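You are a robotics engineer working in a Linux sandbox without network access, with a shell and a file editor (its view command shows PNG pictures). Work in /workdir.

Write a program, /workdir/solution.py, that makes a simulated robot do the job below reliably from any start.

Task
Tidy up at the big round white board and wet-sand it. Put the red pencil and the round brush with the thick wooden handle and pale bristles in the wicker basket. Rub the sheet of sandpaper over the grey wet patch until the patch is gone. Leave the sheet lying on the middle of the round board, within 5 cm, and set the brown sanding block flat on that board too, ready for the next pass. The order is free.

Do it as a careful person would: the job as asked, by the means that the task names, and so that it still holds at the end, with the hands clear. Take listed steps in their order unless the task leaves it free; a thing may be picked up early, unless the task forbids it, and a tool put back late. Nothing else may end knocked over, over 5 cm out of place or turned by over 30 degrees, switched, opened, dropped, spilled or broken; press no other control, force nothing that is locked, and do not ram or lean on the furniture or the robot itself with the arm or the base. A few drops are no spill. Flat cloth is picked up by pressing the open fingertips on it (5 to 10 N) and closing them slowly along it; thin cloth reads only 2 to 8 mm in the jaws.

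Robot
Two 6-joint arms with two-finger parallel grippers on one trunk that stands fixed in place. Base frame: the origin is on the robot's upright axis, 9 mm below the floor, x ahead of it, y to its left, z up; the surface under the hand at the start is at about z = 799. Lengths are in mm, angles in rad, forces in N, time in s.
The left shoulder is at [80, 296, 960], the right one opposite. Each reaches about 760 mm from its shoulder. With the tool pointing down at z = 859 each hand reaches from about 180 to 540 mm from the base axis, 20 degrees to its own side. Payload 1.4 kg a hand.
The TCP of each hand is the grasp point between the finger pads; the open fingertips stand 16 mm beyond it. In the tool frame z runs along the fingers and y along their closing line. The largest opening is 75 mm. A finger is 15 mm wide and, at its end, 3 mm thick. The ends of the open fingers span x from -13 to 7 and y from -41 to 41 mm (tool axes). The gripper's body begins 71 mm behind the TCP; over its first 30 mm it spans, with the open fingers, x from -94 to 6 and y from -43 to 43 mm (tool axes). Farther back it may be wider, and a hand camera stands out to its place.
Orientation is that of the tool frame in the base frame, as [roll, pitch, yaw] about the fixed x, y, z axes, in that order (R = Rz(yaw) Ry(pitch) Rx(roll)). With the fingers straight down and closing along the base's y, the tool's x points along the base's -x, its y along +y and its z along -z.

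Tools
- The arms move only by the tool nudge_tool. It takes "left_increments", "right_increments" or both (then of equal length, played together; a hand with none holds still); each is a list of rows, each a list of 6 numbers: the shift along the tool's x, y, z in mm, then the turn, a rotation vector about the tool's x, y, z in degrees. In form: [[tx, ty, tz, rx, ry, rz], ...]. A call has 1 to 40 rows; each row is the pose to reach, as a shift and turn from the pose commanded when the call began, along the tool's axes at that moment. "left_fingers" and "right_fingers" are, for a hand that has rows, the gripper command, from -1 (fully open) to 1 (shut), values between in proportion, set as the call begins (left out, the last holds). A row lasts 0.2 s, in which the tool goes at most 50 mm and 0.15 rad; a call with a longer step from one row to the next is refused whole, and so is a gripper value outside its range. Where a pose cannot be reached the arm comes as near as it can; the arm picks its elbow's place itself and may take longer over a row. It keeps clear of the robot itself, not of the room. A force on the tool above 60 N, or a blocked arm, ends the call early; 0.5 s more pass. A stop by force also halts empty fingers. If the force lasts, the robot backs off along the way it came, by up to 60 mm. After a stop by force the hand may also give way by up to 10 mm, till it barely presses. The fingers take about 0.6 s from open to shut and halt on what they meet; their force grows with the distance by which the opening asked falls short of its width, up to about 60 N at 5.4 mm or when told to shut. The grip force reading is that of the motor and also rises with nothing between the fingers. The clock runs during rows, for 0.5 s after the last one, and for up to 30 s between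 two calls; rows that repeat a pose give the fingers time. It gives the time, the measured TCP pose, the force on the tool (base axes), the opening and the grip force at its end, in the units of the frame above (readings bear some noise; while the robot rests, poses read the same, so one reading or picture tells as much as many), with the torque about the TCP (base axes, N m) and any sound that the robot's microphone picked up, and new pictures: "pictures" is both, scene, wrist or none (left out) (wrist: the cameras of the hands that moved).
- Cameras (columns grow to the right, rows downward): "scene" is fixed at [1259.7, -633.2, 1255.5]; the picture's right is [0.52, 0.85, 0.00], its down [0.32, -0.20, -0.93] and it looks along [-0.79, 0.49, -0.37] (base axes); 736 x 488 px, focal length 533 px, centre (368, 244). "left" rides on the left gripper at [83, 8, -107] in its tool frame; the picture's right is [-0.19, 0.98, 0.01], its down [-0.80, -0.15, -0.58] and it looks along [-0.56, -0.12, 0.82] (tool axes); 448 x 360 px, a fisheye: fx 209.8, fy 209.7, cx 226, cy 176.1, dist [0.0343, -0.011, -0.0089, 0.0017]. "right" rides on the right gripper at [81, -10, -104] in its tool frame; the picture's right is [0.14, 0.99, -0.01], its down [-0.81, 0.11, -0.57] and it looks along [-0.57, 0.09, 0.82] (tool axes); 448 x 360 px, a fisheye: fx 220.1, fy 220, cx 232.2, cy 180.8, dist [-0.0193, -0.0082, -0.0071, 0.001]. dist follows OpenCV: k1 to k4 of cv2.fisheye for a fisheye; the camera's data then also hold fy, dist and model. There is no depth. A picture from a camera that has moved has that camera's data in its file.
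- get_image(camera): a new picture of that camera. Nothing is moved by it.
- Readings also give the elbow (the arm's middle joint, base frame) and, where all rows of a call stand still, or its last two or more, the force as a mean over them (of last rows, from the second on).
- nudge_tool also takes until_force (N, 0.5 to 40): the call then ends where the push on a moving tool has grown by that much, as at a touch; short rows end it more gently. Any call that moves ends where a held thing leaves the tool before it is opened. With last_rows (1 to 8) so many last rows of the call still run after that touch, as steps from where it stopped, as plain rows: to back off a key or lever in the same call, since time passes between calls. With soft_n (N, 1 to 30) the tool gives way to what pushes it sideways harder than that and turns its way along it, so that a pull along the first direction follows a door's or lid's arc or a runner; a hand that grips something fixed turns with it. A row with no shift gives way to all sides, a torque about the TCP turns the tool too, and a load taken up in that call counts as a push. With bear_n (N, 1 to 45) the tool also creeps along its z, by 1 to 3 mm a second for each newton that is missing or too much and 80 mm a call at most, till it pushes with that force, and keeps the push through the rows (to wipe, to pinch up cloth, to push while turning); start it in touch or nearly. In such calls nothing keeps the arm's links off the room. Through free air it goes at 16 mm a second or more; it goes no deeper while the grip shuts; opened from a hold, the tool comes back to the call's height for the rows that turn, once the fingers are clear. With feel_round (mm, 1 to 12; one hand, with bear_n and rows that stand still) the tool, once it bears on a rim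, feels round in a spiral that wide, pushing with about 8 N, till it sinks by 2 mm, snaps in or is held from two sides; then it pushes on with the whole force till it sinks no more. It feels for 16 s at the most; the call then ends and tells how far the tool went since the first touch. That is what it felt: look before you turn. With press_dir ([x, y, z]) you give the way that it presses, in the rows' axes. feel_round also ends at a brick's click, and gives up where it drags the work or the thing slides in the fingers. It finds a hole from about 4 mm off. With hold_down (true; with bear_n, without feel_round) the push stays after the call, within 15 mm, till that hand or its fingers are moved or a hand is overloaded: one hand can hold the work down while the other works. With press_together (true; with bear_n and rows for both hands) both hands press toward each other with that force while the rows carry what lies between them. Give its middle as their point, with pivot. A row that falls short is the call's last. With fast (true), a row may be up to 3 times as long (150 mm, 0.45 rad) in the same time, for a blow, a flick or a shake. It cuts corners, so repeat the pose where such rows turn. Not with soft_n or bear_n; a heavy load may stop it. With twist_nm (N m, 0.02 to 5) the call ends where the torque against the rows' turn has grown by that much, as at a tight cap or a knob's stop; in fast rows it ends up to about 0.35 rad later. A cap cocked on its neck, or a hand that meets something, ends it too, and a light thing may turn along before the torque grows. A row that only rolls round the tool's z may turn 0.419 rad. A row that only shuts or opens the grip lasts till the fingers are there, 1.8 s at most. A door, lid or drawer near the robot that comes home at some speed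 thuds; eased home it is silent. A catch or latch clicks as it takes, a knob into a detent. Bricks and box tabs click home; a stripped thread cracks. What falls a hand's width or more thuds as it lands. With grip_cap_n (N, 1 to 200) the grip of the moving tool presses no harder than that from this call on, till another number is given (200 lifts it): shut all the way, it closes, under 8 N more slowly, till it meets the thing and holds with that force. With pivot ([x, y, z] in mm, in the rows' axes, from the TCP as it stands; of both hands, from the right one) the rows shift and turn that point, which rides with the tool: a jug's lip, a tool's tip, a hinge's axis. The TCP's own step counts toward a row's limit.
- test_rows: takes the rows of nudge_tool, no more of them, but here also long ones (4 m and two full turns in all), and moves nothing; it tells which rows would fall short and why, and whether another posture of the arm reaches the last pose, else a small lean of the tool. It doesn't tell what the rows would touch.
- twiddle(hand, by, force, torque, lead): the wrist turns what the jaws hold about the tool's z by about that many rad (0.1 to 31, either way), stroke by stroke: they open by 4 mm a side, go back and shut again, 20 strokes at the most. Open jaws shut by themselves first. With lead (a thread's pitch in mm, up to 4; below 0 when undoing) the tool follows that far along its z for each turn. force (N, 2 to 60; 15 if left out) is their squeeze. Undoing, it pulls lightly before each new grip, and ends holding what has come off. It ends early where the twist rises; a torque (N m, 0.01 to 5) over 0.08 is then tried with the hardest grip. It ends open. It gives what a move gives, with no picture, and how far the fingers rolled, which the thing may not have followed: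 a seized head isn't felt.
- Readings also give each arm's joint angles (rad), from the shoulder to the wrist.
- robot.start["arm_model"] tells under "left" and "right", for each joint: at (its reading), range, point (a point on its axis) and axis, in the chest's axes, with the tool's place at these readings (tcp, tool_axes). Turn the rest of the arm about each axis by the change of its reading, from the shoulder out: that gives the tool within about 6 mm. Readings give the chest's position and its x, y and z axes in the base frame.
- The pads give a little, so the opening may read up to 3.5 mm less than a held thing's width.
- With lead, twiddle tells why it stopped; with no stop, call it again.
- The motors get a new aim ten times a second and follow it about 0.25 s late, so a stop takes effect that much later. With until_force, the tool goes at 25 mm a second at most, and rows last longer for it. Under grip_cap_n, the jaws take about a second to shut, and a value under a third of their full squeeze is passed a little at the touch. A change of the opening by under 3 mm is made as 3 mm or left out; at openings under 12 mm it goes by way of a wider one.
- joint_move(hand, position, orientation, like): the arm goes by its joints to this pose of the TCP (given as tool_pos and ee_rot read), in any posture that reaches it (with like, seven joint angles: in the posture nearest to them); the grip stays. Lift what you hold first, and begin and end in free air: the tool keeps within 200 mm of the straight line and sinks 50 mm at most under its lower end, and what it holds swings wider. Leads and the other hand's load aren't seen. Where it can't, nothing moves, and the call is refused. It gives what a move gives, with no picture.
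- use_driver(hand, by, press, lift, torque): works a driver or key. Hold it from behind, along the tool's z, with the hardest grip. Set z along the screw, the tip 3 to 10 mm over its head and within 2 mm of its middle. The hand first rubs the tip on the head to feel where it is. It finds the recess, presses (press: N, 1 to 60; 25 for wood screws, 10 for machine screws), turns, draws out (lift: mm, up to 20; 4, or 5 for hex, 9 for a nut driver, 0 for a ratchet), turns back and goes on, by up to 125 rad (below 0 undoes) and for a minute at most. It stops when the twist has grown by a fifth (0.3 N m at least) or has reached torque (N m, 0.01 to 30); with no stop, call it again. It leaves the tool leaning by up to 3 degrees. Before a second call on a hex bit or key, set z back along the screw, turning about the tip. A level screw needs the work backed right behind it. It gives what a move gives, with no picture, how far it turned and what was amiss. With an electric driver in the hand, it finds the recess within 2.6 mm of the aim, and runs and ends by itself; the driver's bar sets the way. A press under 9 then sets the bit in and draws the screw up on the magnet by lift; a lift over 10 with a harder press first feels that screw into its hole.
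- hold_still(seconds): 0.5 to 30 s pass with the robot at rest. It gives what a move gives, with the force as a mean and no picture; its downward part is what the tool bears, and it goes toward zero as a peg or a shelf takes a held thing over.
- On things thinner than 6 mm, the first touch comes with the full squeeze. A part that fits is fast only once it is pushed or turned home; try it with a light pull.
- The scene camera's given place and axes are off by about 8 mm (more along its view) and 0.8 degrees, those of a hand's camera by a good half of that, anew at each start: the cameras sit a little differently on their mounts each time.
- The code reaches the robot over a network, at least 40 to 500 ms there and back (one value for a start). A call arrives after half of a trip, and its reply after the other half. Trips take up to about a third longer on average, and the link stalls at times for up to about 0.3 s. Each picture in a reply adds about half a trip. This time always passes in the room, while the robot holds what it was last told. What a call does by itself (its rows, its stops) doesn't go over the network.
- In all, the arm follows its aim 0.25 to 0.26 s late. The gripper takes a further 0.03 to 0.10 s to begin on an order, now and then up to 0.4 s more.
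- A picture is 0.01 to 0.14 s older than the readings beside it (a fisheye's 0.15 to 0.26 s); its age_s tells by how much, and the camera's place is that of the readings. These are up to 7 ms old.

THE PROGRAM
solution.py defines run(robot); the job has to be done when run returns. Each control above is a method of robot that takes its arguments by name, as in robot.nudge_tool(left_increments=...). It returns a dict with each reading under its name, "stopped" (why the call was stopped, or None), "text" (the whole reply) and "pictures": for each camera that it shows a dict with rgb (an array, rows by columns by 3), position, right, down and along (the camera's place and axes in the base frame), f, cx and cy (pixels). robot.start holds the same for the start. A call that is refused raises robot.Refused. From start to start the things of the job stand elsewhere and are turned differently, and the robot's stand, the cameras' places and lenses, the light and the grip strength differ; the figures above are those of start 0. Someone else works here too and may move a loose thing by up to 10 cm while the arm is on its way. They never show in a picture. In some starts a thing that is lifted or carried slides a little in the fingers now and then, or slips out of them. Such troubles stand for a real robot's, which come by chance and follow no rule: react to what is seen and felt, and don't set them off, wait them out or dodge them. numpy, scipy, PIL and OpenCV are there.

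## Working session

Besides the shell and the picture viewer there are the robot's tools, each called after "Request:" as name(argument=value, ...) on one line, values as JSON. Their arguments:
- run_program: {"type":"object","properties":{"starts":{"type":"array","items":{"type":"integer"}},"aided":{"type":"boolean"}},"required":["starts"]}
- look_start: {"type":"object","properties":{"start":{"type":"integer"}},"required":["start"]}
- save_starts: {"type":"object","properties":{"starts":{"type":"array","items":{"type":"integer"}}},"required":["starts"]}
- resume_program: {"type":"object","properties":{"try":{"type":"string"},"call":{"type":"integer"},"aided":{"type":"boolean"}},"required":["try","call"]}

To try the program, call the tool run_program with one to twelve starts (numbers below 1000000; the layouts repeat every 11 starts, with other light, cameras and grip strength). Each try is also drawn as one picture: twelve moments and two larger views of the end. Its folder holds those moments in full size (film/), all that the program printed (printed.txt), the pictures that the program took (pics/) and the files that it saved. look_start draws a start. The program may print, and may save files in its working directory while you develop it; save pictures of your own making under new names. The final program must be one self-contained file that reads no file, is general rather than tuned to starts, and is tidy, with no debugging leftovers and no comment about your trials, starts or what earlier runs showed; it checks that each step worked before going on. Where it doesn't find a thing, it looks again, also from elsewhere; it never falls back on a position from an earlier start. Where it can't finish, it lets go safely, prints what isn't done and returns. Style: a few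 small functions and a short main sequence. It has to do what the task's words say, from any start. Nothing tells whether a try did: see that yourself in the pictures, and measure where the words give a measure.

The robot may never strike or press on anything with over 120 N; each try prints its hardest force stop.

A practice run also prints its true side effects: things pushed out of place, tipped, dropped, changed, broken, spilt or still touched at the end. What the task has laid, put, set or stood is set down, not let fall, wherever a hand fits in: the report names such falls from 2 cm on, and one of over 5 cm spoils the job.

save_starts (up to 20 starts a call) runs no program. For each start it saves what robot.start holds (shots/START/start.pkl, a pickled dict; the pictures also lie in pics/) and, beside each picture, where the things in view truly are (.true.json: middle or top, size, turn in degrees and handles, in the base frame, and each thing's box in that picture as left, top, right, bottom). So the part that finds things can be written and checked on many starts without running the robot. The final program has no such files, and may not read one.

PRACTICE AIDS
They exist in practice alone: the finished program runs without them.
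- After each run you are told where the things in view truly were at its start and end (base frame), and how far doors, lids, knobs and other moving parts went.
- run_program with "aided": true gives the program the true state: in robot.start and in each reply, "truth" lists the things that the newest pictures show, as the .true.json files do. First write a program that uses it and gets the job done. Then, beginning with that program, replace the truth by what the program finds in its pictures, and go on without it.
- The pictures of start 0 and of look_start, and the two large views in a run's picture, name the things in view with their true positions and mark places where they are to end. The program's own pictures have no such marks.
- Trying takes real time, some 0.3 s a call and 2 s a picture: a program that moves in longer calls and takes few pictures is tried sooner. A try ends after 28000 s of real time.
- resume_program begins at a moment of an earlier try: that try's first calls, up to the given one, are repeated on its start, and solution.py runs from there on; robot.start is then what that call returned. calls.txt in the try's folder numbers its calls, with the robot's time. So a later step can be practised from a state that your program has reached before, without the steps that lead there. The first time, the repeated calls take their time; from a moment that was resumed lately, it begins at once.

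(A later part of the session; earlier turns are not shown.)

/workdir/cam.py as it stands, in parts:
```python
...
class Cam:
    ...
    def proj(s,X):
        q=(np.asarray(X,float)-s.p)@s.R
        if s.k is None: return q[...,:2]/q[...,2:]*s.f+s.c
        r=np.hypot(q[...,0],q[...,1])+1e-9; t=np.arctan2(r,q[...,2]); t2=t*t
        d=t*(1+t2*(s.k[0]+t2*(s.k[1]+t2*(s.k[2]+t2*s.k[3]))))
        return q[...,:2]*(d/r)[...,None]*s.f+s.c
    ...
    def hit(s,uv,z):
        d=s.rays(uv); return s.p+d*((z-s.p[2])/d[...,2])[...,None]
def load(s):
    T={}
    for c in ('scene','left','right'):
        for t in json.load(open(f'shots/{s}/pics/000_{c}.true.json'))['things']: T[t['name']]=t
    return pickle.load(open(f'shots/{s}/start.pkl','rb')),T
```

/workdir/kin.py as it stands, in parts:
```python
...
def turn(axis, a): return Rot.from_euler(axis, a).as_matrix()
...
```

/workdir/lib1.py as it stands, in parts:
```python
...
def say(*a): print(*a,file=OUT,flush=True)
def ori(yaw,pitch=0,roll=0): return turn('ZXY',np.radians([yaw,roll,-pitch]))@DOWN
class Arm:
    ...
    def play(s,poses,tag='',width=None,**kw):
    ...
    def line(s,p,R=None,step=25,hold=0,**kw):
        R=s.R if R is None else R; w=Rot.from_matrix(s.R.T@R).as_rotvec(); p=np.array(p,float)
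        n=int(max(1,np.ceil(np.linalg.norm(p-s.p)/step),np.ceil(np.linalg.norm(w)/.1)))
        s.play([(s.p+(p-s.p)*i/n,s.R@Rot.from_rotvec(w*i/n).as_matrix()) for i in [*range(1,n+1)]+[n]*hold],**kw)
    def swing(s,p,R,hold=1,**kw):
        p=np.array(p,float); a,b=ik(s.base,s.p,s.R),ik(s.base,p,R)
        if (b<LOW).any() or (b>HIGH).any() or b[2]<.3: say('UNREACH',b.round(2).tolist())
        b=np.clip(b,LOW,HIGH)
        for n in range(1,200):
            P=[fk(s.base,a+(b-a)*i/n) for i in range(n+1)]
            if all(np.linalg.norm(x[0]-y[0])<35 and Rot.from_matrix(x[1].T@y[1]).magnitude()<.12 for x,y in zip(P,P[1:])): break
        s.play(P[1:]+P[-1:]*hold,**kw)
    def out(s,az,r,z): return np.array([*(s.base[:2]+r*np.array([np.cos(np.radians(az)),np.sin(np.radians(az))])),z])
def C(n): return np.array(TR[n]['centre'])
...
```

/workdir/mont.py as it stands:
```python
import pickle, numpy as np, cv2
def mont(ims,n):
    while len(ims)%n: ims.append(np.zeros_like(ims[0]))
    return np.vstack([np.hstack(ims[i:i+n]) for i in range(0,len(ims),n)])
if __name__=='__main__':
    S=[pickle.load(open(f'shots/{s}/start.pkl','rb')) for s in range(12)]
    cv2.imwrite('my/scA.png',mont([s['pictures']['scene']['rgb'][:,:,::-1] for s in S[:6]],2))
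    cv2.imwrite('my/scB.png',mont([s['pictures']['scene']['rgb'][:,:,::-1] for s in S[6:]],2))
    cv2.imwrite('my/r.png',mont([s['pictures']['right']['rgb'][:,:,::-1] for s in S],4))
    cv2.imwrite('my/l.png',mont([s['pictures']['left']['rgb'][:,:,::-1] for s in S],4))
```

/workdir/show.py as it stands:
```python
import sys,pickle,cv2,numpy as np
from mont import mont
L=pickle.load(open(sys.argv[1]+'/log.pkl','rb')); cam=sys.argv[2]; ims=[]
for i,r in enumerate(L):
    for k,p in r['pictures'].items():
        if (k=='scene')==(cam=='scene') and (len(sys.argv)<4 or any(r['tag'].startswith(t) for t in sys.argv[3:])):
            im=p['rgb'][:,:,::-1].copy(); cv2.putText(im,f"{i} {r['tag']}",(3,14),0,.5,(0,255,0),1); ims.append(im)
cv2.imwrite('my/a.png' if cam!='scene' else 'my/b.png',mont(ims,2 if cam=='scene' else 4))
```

Request:
run_program(starts=[4], aided=true)

```text
start 4: the program ran to its end; ended at 63 s after 18 calls; force stops 0; side effects: none; picture: runs/004_start4/film.png
truly, at the start (base frame, mm): pencil middle [511.0, -191.0, 823.0], turned 156.0 degrees; wicker basket middle [367.0, 125.0, 840.0], turned 87.0 degrees; round wax brush middle [565.0, -26.0, 813.0], turned 79.0 degrees; 220-grit sandpaper middle [363.0, -387.0, 820.0], its own corners [[424.0, -454.0, 819.0], [417.0, -314.0, 819.0], [302.0, -320.0, 819.0], [309.0, -459.0, 819.0]], 100% lying open; round board middle [476.0, -355.0, 806.0], turned 89.0 degrees; sanding block middle [323.0, -84.0, 809.0], turned 175.0 degrees; wax tin middle [404.0, 363.0, 926.0], turned 81.0 degrees; wax tin lid middle [403.0, 363.0, 959.0], turned 81.0 degrees; top coat tin lid middle [382.0, 400.0, 894.0], turned 69.0 degrees; top coat tin middle [382.0, 400.0, 843.0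], turned 69.0 degrees; wood primer tin lid middle [464.0, 328.0, 894.0], turned 47.0 degrees; wood primer tin middle [464.0, 328.0, 843.0], turned 47.0 degrees; dark wax jar lid middle [480.0, 505.0, 861.0], turned -162.0 degrees; dryer heat switch middle [377.0, -624.0, 814.0], slid to 14.0 (shut 0.0, open 14.0); dryer speed switch middle [430.0, -651.0, 824.0], slid to 0.0 (shut 0.0, open 14.0); spray bottle middle [654.0, 117.0, 870.0], turned 89.0 degrees
truly, at the end (base frame, mm): pencil middle [511.0, -191.0, 823.0], turned 156.0 degrees; wicker basket middle [367.0, 125.0, 840.0], turned 87.0 degrees; round wax brush middle [565.0, -26.0, 813.0], turned 79.0 degrees; 220-grit sandpaper middle [370.0, -355.0, 819.0], its own corners [[403.0, -439.0, 819.0], [446.0, -306.0, 819.0], [337.0, -270.0, 819.0], [293.0, -404.0, 819.0]], 100% lying open; round board middle [476.0, -355.0, 806.0], turned 89.0 degrees; sanding block middle [323.0, -84.0, 809.0], turned 175.0 degrees; wax tin middle [404.0, 363.0, 926.0], turned 81.0 degrees; wax tin lid middle [403.0, 363.0, 959.0], turned 81.0 degrees; top coat tin lid middle [382.0, 400.0, 894.0], turned 69.0 degrees; top coat tin middle [382.0, 400.0, 843.0], turned 69.0 degrees; wood primer tin lid middle [464.0, 328.0, 894.0], turned 47.0 degrees; wood primer tin middle [464.0, 328.0, 843.0], turned 47.0 degrees; dryer heat switch middle [377.0, -624.0, 814.0], slid to 14.0 (shut 0.0, open 14.0); dryer speed switch middle [430.0, -651.0, 824.0], slid to 0.0 (shut 0.0, open 14.0); dark wax jar lid middle [480.0, 505.0, 861.0], turned -162.0 degrees; teal paint jar middle [559.0, 418.0, 824.0], turned 71.0 degrees
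truly, parts that move: dryer heat switch slides from 0 (shut) to 14 (open) mm: 14 at the start, 14 to 14 on the way, 14 at the end; dryer speed switch slides from 0 (shut) to 14 (open) mm: 0 at the start, 0 to 0 on the way, 0 at the end
```

```bash
cd /workdir && d=$(ls -d runs/* | tail -1); grep -v '^r  t' $d/out.txt | sed 's/  */ /g'; python3 show.py $d wrist
```

```text
r press t6 [ 364.9 -387.5 834.6] e [ 1.9 -0.5 20.6] [-0.4 -0.8 0. ] F [1.1, 0.1, 13.1] w 49.7 0.0 
r pass1 t13 [ 373.9 -370.9 836.1] e [10.9 16.1 22.1] [ 2.8 -2.8 -0.1] F [2.8, 5.7, 14.2] w 49.3 0.0 
r rub t21 [ 406.8 -233.3 836.6] e [ 23.4 -19.6 22.6] [-2.5 -5.7 -0.5] F [-1.5, -6.0, 12.8] w 49.3 0.0 
r pass t25 [ 383.7 -358. 837.5] e [20.7 29. 23.5] [ 5.9 -5.4 0. ] F [0.7, 7.5, 12.2] w 49.3 0.1 
[380.0, -352.0, 820.0] [[434.0, -425.0, 819.0], [441.0, -285.0, 819.0]] [ 476. -355. 806.]
r rub t33 [ 406.6 -233.1 836.3] e [ 23.2 -19.4 22.3] [-2.4 -5.8 -0.5] F [-1.8, -7.3, 12.9] w 49.3 0.1 
r pass t36 [ 383.2 -357.3 837.2] e [20.2 29.7 23.2] [ 5.7 -4.9 -0. ] F [-0.9, 7.5, 11.6] w 49.3 0.1 
[377.0, -351.0, 819.0] [[424.0, -429.0, 819.0], [444.0, -290.0, 819.0]] [ 476. -355. 806.]
r rub t45 [ 406. -234.2 836.8] e [ 22.6 -20.5 22.8] [-2.8 -6.2 -0.7] F [-1.7, -7.3, 11.9] w 49.3 0.0 
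r pass t48 [ 384.9 -353.1 837.3] e [21.9 33.9 23.3] [ 6.6 -5.7 -0.2] F [-0.2, 8.4, 14.1] w 49.0 0.1 
[376.0, -345.0, 819.0] [[416.0, -426.0, 819.0], [448.0, -290.0, 819.0]] [ 476. -355. 806.]
r rub t57 [ 404.6 -229.1 836.5] e [ 21.2 -15.4 22.5] [-2.2 -5.7 -0.4] F [-1.7, -7.9, 10.6] w 49.3 0.0 
r pass t60 [ 381.6 -358.2 837.1] e [18.6 28.8 23.1] [ 5.6 -4.9 -0.1] F [1.7, 7.8, 13.2] w 49.3 0.2 
[372.0, -350.0, 819.0] [[406.0, -434.0, 819.0], [447.0, -300.0, 819.0]] [ 476. -355. 806.]
```

View /workdir/my/a.png

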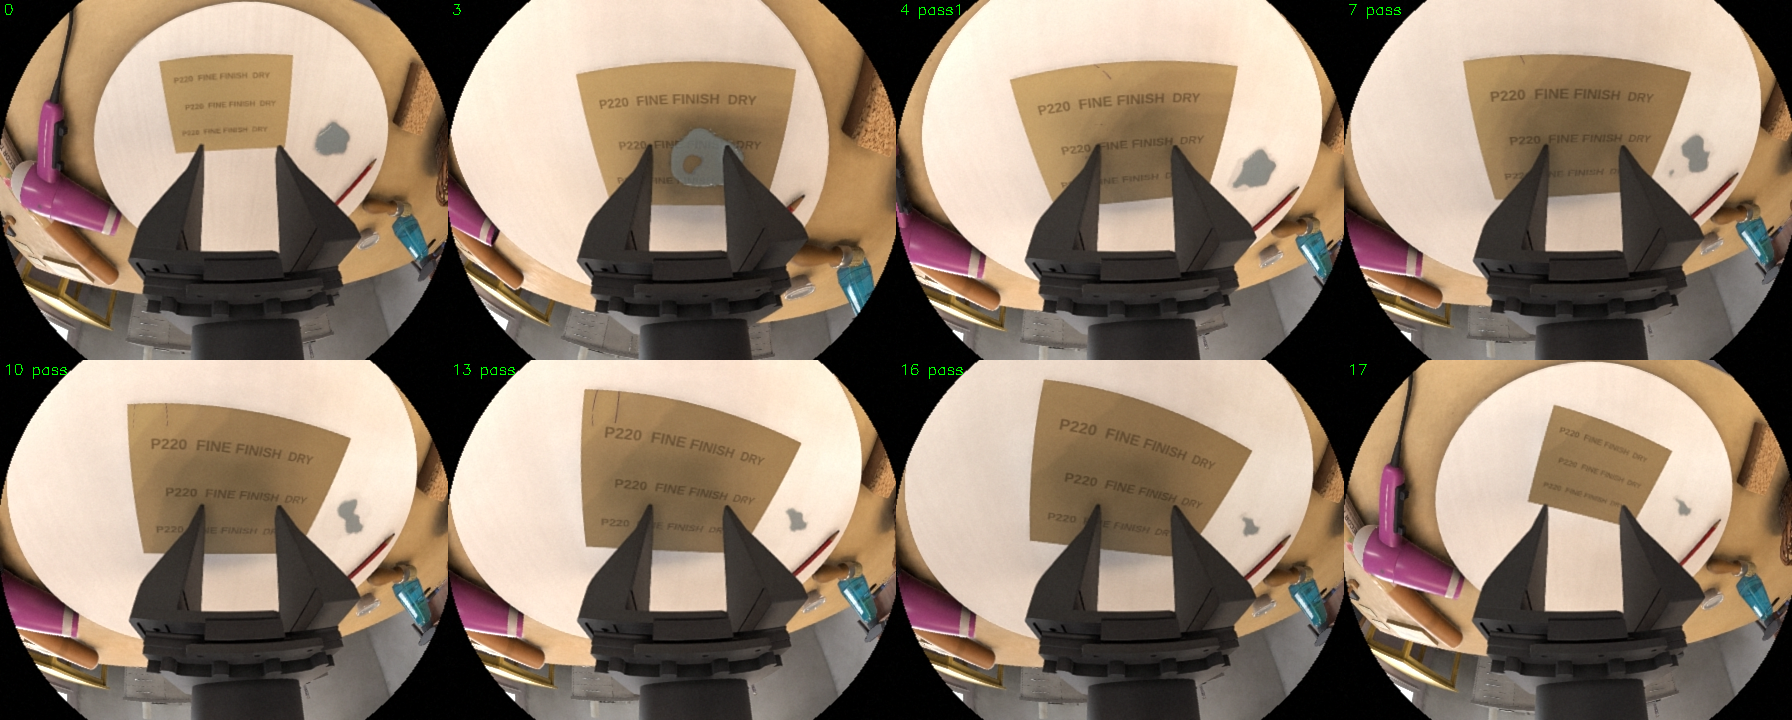

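```bash
cd /workdir && cat kin.py lib1.py > solution.py; cat >> solution.py <<'E'
def main(robot):
    a=Arm(robot,'right'); z=819
    c=C('220-grit sandpaper'); R=ori(3); q=np.array([404,-242,z])
    a.swing(c+UP*120,R,width=0); a.line(c+UP*40)
    for k,d in enumerate((10,10,16,22)):
        h=16-d; q[2]=c[2]=z+h
        a.line(c,step=8,tag='press',hold=1)
        a.line(q+[-40,-60,0],step=15,tag='at',hold=1); P=[]
        for i,x in enumerate(np.arange(-40,41,8)):
            P+=[(q+[x,y*(-1)**i,0],R) for y in np.linspace(-60,60,7)]
        a.play(P[:39],tag='rub',pictures='wrist');a.play(P[39:],tag='rub')
        a.line(c,step=15,pictures='wrist',tag='pass',hold=1); say(TR['220-grit sandpaper']['centre'],TR['220-grit sandpaper']['own_corners'][:2],C('round board'))
    a.line(c+UP*120)
E
```

```text
(no output)
```

Request:
run_program(starts=[4], aided=true)

```text
start 4: the program ran to its end; ended at 109 s after 23 calls; force stops 0; side effects: none; picture: runs/005_start4/film.png
truly, at the start (base frame, mm): pencil middle [511.0, -191.0, 823.0], turned 156.0 degrees; wicker basket middle [367.0, 125.0, 840.0], turned 87.0 degrees; round wax brush middle [565.0, -26.0, 813.0], turned 79.0 degrees; 220-grit sandpaper middle [363.0, -387.0, 820.0], its own corners [[424.0, -454.0, 819.0], [417.0, -314.0, 819.0], [302.0, -320.0, 819.0], [309.0, -459.0, 819.0]], 100% lying open; round board middle [476.0, -355.0, 806.0], turned 89.0 degrees; sanding block middle [323.0, -84.0, 809.0], turned 175.0 degrees; wax tin middle [404.0, 363.0, 926.0], turned 81.0 degrees; wax tin lid middle [403.0, 363.0, 959.0], turned 81.0 degrees; top coat tin lid middle [382.0, 400.0, 894.0], turned 69.0 degrees; top coat tin middle [382.0, 400.0, 843.0], turned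 69.0 degrees; wood primer tin lid middle [464.0, 328.0, 894.0], turned 47.0 degrees; wood primer tin middle [464.0, 328.0, 843.0], turned 47.0 degrees; dark wax jar lid middle [480.0, 505.0, 861.0], turned -162.0 degrees; dryer heat switch middle [377.0, -624.0, 814.0], slid to 14.0 (shut 0.0, open 14.0); dryer speed switch middle [430.0, -651.0, 824.0], slid to 0.0 (shut 0.0, open 14.0); spray bottle middle [654.0, 117.0, 870.0], turned 89.0 degrees
truly, at the end (base frame, mm): pencil middle [528.0, -167.0, 823.0], turned 143.0 degrees; wicker basket middle [367.0, 125.0, 840.0], turned 87.0 degrees; round wax brush middle [565.0, -26.0, 813.0], turned 79.0 degrees; 220-grit sandpaper middle [385.0, -359.0, 819.0], its own corners [[447.0, -293.0, 819.0], [308.0, -312.0, 819.0], [324.0, -426.0, 819.0], [463.0, -407.0, 819.0]], 100% lying open; round board middle [476.0, -355.0, 806.0], turned 89.0 degrees; sanding block middle [323.0, -84.0, 809.0], turned 175.0 degrees; wax tin middle [404.0, 363.0, 926.0], turned 81.0 degrees; wax tin lid middle [403.0, 363.0, 959.0], turned 81.0 degrees; top coat tin lid middle [382.0, 400.0, 894.0], turned 69.0 degrees; top coat tin middle [382.0, 400.0, 843.0], turned 69.0 degrees; wood primer tin lid middle [464.0, 328.0, 894.0], turned 47.0 degrees; wood primer tin middle [464.0, 328.0, 843.0], turned 47.0 degrees; dryer heat switch middle [377.0, -624.0, 814.0], slid to 14.0 (shut 0.0, open 14.0); dryer speed switch middle [430.0, -651.0, 824.0], slid to 0.0 (shut 0.0, open 14.0); dark wax jar lid middle [480.0, 505.0, 861.0], turned -162.0 degrees; teal paint jar middle [559.0, 418.0, 824.0], turned 71.0 degrees
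truly, parts that move: dryer heat switch slides from 0 (shut) to 14 (open) mm: 14 at the start, 14 to 14 on the way, 14 at the end; dryer speed switch slides from 0 (shut) to 14 (open) mm: 0 at the start, 0 to 0 on the way, 0 at the end
```

```bash
cd /workdir && d=$(ls -d runs/* | tail -1); grep -v '^r  t' $d/out.txt | sed 's/  */ /g'; python3 show.py $d wrist
```

```text
r press t6 [ 365.5 -387.6 835.1] e [ 2.5 -0.6 10.1] [-0.3 -0.6 0.3] F [-0.1, -0.3, 6.0] w 0.0 36.2 
r at t8 [ 368. -315.3 835.1] e [ 4. -13.3 10.1] [-2.5 -0.7 0.3] F [2.1, -2.9, 7.9] w 0.0 36.2 
r rub t17 [ 402.5 -223.1 835. ] e [-1.5 18.9 10. ] [3.4 0.8 0.1] F [2.2, 4.2, 4.9] w 0.0 36.4 
r rub t26 [ 444.2 -195. 835.6] e [ 0.2 -13. 10.6] [-1.8 -0.4 -0.1] F [-6.1, -4.5, 3.2] w 0.0 36.5 
r pass t30 [ 378.7 -368.9 834.9] e [15.7 18.1 9.9] [ 3.6 -3. -0.2] F [5.3, 3.8, 6.7] w 0.0 36.2 
[382.0, -364.0, 819.0] [[450.0, -304.0, 819.0], [310.0, -309.0, 819.0]] [ 476. -355. 806.]
r press t31 [ 378.7 -368.9 834.9] e [15.7 18.1 9.9] [ 3.6 -3. -0.2] F [4.9, 5.1, 7.0] w 0.0 36.3 
r at t34 [ 375.3 -321.5 835.4] e [ 11.3 -19.5 10.4] [-4.2 -2.2 0.2] F [2.7, -5.2, 6.1] w 0.0 36.0 
r rub t42 [ 402.1 -226.2 835.1] e [-1.9 15.8 10.1] [3.1 0.9 0.1] F [1.8, 4.4, 4.7] w 0.0 36.5 
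r rub t51 [ 444.8 -195.5 835.8] e [ 0.8 -13.5 10.8] [-1.8 -0.6 -0.1] F [-6.6, -5.3, 3.6] w 0.0 36.3 
r pass t55 [ 376.2 -370.5 835. ] e [13.2 16.5 10. ] [ 3.3 -2.8 -0.2] F [4.6, 3.1, 6.1] w 0.0 36.8 
[378.0, -365.0, 819.0] [[437.0, -297.0, 819.0], [299.0, -321.0, 819.0]] [ 476. -355. 806.]
r press t57 [ 376.3 -370.5 834.6] e [13.3 16.5 15.6] [ 3.3 -2.8 -0.3] F [5.6, 2.7, 9.4] w 0.0 36.2 
r at t59 [ 377. -329.4 835.3] e [ 13. -27.4 16.3] [-5.8 -2.5 0.5] F [2.3, -6.4, 9.7] w 0.0 36.7 
r rub t68 [ 394.9 -218.4 834.6] e [-9.1 23.6 15.6] [4.7 2.4 0.2] F [2.8, 7.4, 8.5] w 0.0 36.4 
r rub t77 [ 444.5 -201.3 835.6] e [ 0.5 -19.3 16.6] [-2.9 -0.4 -0.1] F [-6.0, -4.9, 5.4] w 0.0 36.6 
r pass t81 [ 385.4 -362.4 834.6] e [22.4 24.6 15.6] [ 5.4 -4.8 -0.4] F [4.8, 5.8, 10.1] w 0.0 36.6 
[387.0, -355.0, 819.0] [[445.0, -286.0, 819.0], [308.0, -311.0, 819.0]] [ 476. -355. 806.]
r press t82 [ 385.5 -362.4 834.1] e [22.5 24.6 21.1] [ 5.4 -5. -0.4] F [6.0, 5.4, 14.3] w 0.0 36.4 
r at t85 [ 385.3 -332.6 835. ] e [ 21.3 -30.6 22. ] [-7. -4.8 0.4] F [0.7, -6.3, 12.3] w 0.0 36.6 
r rub t93 [ 391.4 -225.6 834.3] e [-12.6 16.4 21.3] [2.9 2.6 0.2] F [2.7, 5.0, 11.0] w 0.0 36.6 
r rub t102 [ 438.5 -208. 835. ] e [ -5.5 -26. 22. ] [-4.7 0.3 0. ] F [-7.4, -8.0, 7.6] w 0.0 36.3 
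r pass t106 [ 392.1 -356. 834.2] e [29.1 31. 21.2] [ 6.9 -6.5 -0.5] F [4.8, 8.0, 12.9] w 0.0 37.1 
[394.0, -348.0, 819.0] [[455.0, -281.0, 819.0], [316.0, -302.0, 819.0]] [ 476. -355. 806.]
```

View /workdir/my/a.png

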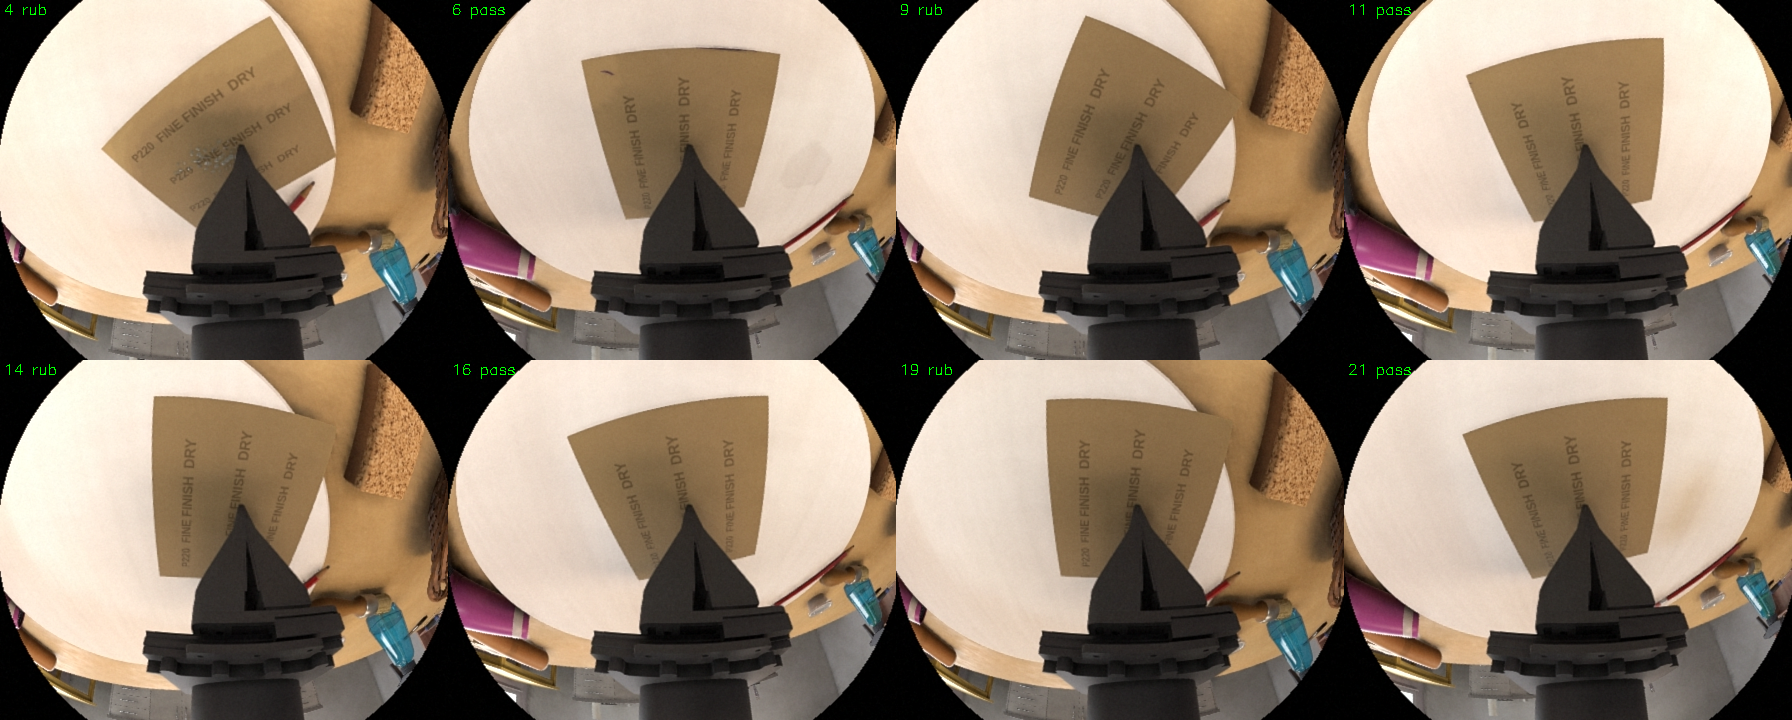

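```bash
cd /workdir && cat kin.py lib1.py > solution.py; cat >> solution.py <<'E'
def main(robot):
    a=Arm(robot,'right')
    for k in range(4):
        a.line(a.p,pictures='wrist',tag='pass'); robot.hold_still(seconds=[8,15,30,1][k])
E
```

```text
(no output)
```

Request:
resume_program(try="005_start4", call=7)

```text
start 4: the program ran to its end; ended at 93 s after 8 calls; force stops 0; side effects: sandpaper is still touched; picture: runs/006_start4/film.png
truly, at the start (base frame, mm): pencil middle [511.0, -191.0, 823.0], turned 156.0 degrees; wicker basket middle [367.0, 125.0, 840.0], turned 87.0 degrees; round wax brush middle [565.0, -26.0, 813.0], turned 79.0 degrees; 220-grit sandpaper middle [363.0, -387.0, 820.0], its own corners [[424.0, -454.0, 819.0], [417.0, -314.0, 819.0], [302.0, -320.0, 819.0], [309.0, -459.0, 819.0]], 100% lying open; round board middle [476.0, -355.0, 806.0], turned 89.0 degrees; sanding block middle [323.0, -84.0, 809.0], turned 175.0 degrees; wax tin middle [404.0, 363.0, 926.0], turned 81.0 degrees; wax tin lid middle [403.0, 363.0, 959.0], turned 81.0 degrees; top coat tin lid middle [382.0, 400.0, 894.0], turned 69.0 degrees; top coat tin middle [382.0, 400.0, 843.0], turned 69.0 degrees; wood primer tin lid middle [464.0, 328.0, 894.0], turned 47.0 degrees; wood primer tin middle [464.0, 328.0, 843.0], turned 47.0 degrees; dark wax jar lid middle [480.0, 505.0, 861.0], turned -162.0 degrees; dryer heat switch middle [377.0, -624.0, 814.0], slid to 14.0 (shut 0.0, open 14.0); dryer speed switch middle [430.0, -651.0, 824.0], slid to 0.0 (shut 0.0, open 14.0); spray bottle middle [654.0, 117.0, 870.0], turned 89.0 degrees
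truly, at the end (base frame, mm): pencil middle [525.0, -181.0, 823.0], turned 144.0 degrees; wicker basket middle [367.0, 125.0, 840.0], turned 87.0 degrees; round wax brush middle [565.0, -26.0, 813.0], turned 79.0 degrees; 220-grit sandpaper middle [382.0, -365.0, 819.0], its own corners [[449.0, -305.0, 819.0], [309.0, -310.0, 819.0], [314.0, -425.0, 819.0], [454.0, -420.0, 819.0]], 100% lying open; round board middle [476.0, -355.0, 806.0], turned 89.0 degrees; sanding block middle [323.0, -84.0, 809.0], turned 175.0 degrees; wax tin middle [404.0, 363.0, 926.0], turned 81.0 degrees; wax tin lid middle [403.0, 363.0, 959.0], turned 81.0 degrees; top coat tin lid middle [382.0, 400.0, 894.0], turned 69.0 degrees; top coat tin middle [382.0, 400.0, 843.0], turned 69.0 degrees; wood primer tin lid middle [464.0, 328.0, 894.0], turned 47.0 degrees; wood primer tin middle [464.0, 328.0, 843.0], turned 47.0 degrees; dryer heat switch middle [377.0, -624.0, 814.0], slid to 14.0 (shut 0.0, open 14.0); dryer speed switch middle [430.0, -651.0, 824.0], slid to 0.0 (shut 0.0, open 14.0); dark wax jar lid middle [480.0, 505.0, 861.0], turned -162.0 degrees; hair dryer middle [437.0, -636.0, 818.0], turned 52.0 degrees
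truly, parts that move: dryer heat switch slides from 0 (shut) to 14 (open) mm: 14 at the start, 14 to 14 on the way, 14 at the end; dryer speed switch slides from 0 (shut) to 14 (open) mm: 0 at the start, 0 to 0 on the way, 0 at the end
```

```bash
cd /workdir && d=$(ls -d runs/* | tail -1); python3 - $d <<'E'
import pickle,cv2,numpy as np,sys
from mont import mont
ims=[]
for d in ('runs/005_start4',sys.argv[1]):
  for r in pickle.load(open(d+'/log.pkl','rb')):
    if r['tag']=='pass':
        im=r['pictures']['right']['rgb'][80:230,290:410,::-1].astype(float); m=np.median(im.reshape(-1,3),0)
        ims.append(cv2.resize(np.clip((im/m-1)*700+170,0,255).astype('uint8'),None,fx=1.6,fy=1.6))
cv2.imwrite('my/a.png',mont(ims,8))
E
```

```text
(no output)
```

View /workdir/my/a.png

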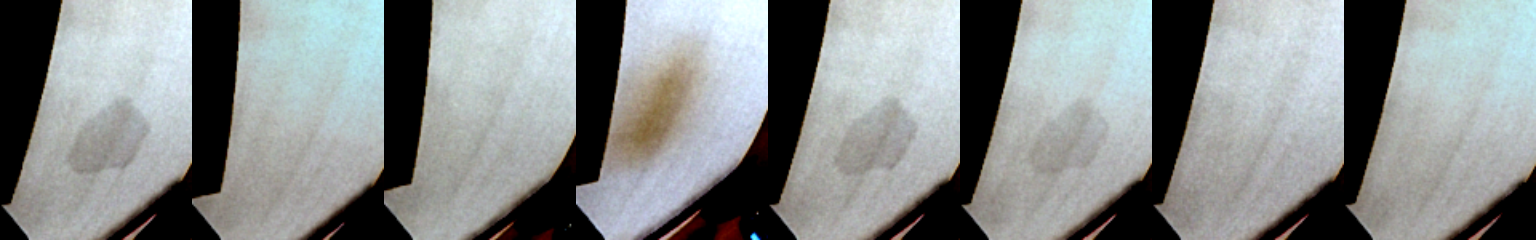

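```bash
cd /workdir && cat > t3.py <<'E'
from cam import *
from kin import *
np.set_printoptions(precision=1,suppress=True,linewidth=200)
A=[];Z=[]
for s in range(20):
    st,T=load(s); c=Cam(st['pictures']['right']); R=turn('xyz',st['right_ee_rot']); p=np.array(st['right_tool_pos'])
    c.p=(c.p-p)@R; c.R=R.T@c.R
    g=cv2.GaussianBlur(c.rgb.max(2),(3,3),0); out=[]
    for sd in (-1,1):
        u=c.proj([6,sd*39,16]); vv,uu=np.nonzero(np.hypot(*(np.mgrid[:360,:448]-u[::-1,None,None]))<22)
        x=g[vv,uu]; th=(np.percentile(x,3)+np.percentile(x,50))/2
        m=np.zeros_like(g); m[vv,uu]=x<th; n,lab,stt,_=cv2.connectedComponentsWithStats(m); vv,uu=np.nonzero(lab==1+stt[1:,4].argmax())
        P=c.hit(np.c_[uu,vv],16); out.append(P[np.argsort(-P[:,0])[:6]].mean(0))
    if s in (0,3,7,10):
        # outer silhouette on plane x=6
        for z in (10,0,-20,-40,-50,-55,-60):
            y=np.arange(30,80.); u=c.proj(np.c_[y*0+6,y,y*0+z]).round().astype(int); d=g[u[:,1],u[:,0]]<85
            u=c.proj(np.c_[y*0+6,-y,y*0+z]).round().astype(int); e=g[u[:,1],u[:,0]]<85
            Z.append((s,z,y[d].max() if d.any() else 0,y[e].max() if e.any() else 0))
    if s not in (1,12,8,19): A.append([*((out[0]+out[1])/2)[:2],*(out[1]-out[0])[:2]])
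A=np.array(A); print(A.T,A.mean(0),A.std(0)); print(np.array(Z).reshape(4,7,4)[:,:,2:].mean(2))
E
python3 t3.py; python3 - <<'E'
from cam import *
L=pickle.load(open('runs/003_start0/log.pkl','rb'))
def top(c,p,yaw,z,hx,hy,k):
    X,Y=np.meshgrid(np.arange(-hx,hx,1/k),np.arange(-hy,hy,1/k)); a=np.radians(yaw)
    P=np.stack([p[0]+X*np.cos(a)-Y*np.sin(a),p[1]+X*np.sin(a)+Y*np.cos(a),X*0+z],-1) if z else np.stack([p[0]+X*np.cos(a),p[1]+X*np.sin(a),p[2]-Y],-1)
    u=c.proj(P).astype('float32'); im=cv2.remap(c.rgb[:,:,::-1].copy(),u[...,0],u[...,1],cv2.INTER_CUBIC)
    im[::20*k,::4]=255; im[::4,::20*k]=255
    return im
ims=[]
for s in (4,7):
    st,T=load(s); t=T['round wax brush']; ims.append(top(Cam(st['pictures']['scene']),t['centre'],t['yaw'],0,180,40,3))
st,T=load(6); t=T['wicker basket']; ims.append(top(Cam(st['pictures']['scene']),t['centre'],47,0,180,80,3))
cv2.imwrite('my/a.png',np.vstack(ims))
E
```

```text
[[ 5.3  9.3 12.   8.8  3.7  2.   5.4  7.7  7.4  6.   4.3  6.5  5.6 -3.8  2.8  6.5]
 [-0.2  1.6  3.6 -1.3 -0.6  1.5 -0.4  0.4 -1.7 -3.1  5.  -4.9 -0.8 -2.5  0.8 -4.7]
 [ 0.3 -0.   0.7 -0.3  0.5 -0.1 -1.3 -0.8  0.5 -0.8 -0.3  0.2  0.2 -0.  -0.4  0.1]
 [77.9 83.3 73.9 81.3 72.2 78.4 77.8 78.  73.8 79.8 80.1 79.4 81.  77.6 73.6 77.7]] [ 5.6 -0.4 -0.1 77.9] [3.4 2.6 0.5 3. ]
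[[40.5 41.5 48.5 57.  69.  70.5 69. ]
 [42.5 45.  53.5 62.  62.  58.5 47.5]
 [40.5 42.  47.5 55.5 70.  69.5 60.5]
 [39.5 41.  47.5 56.  58.5 58.  53.5]]
```

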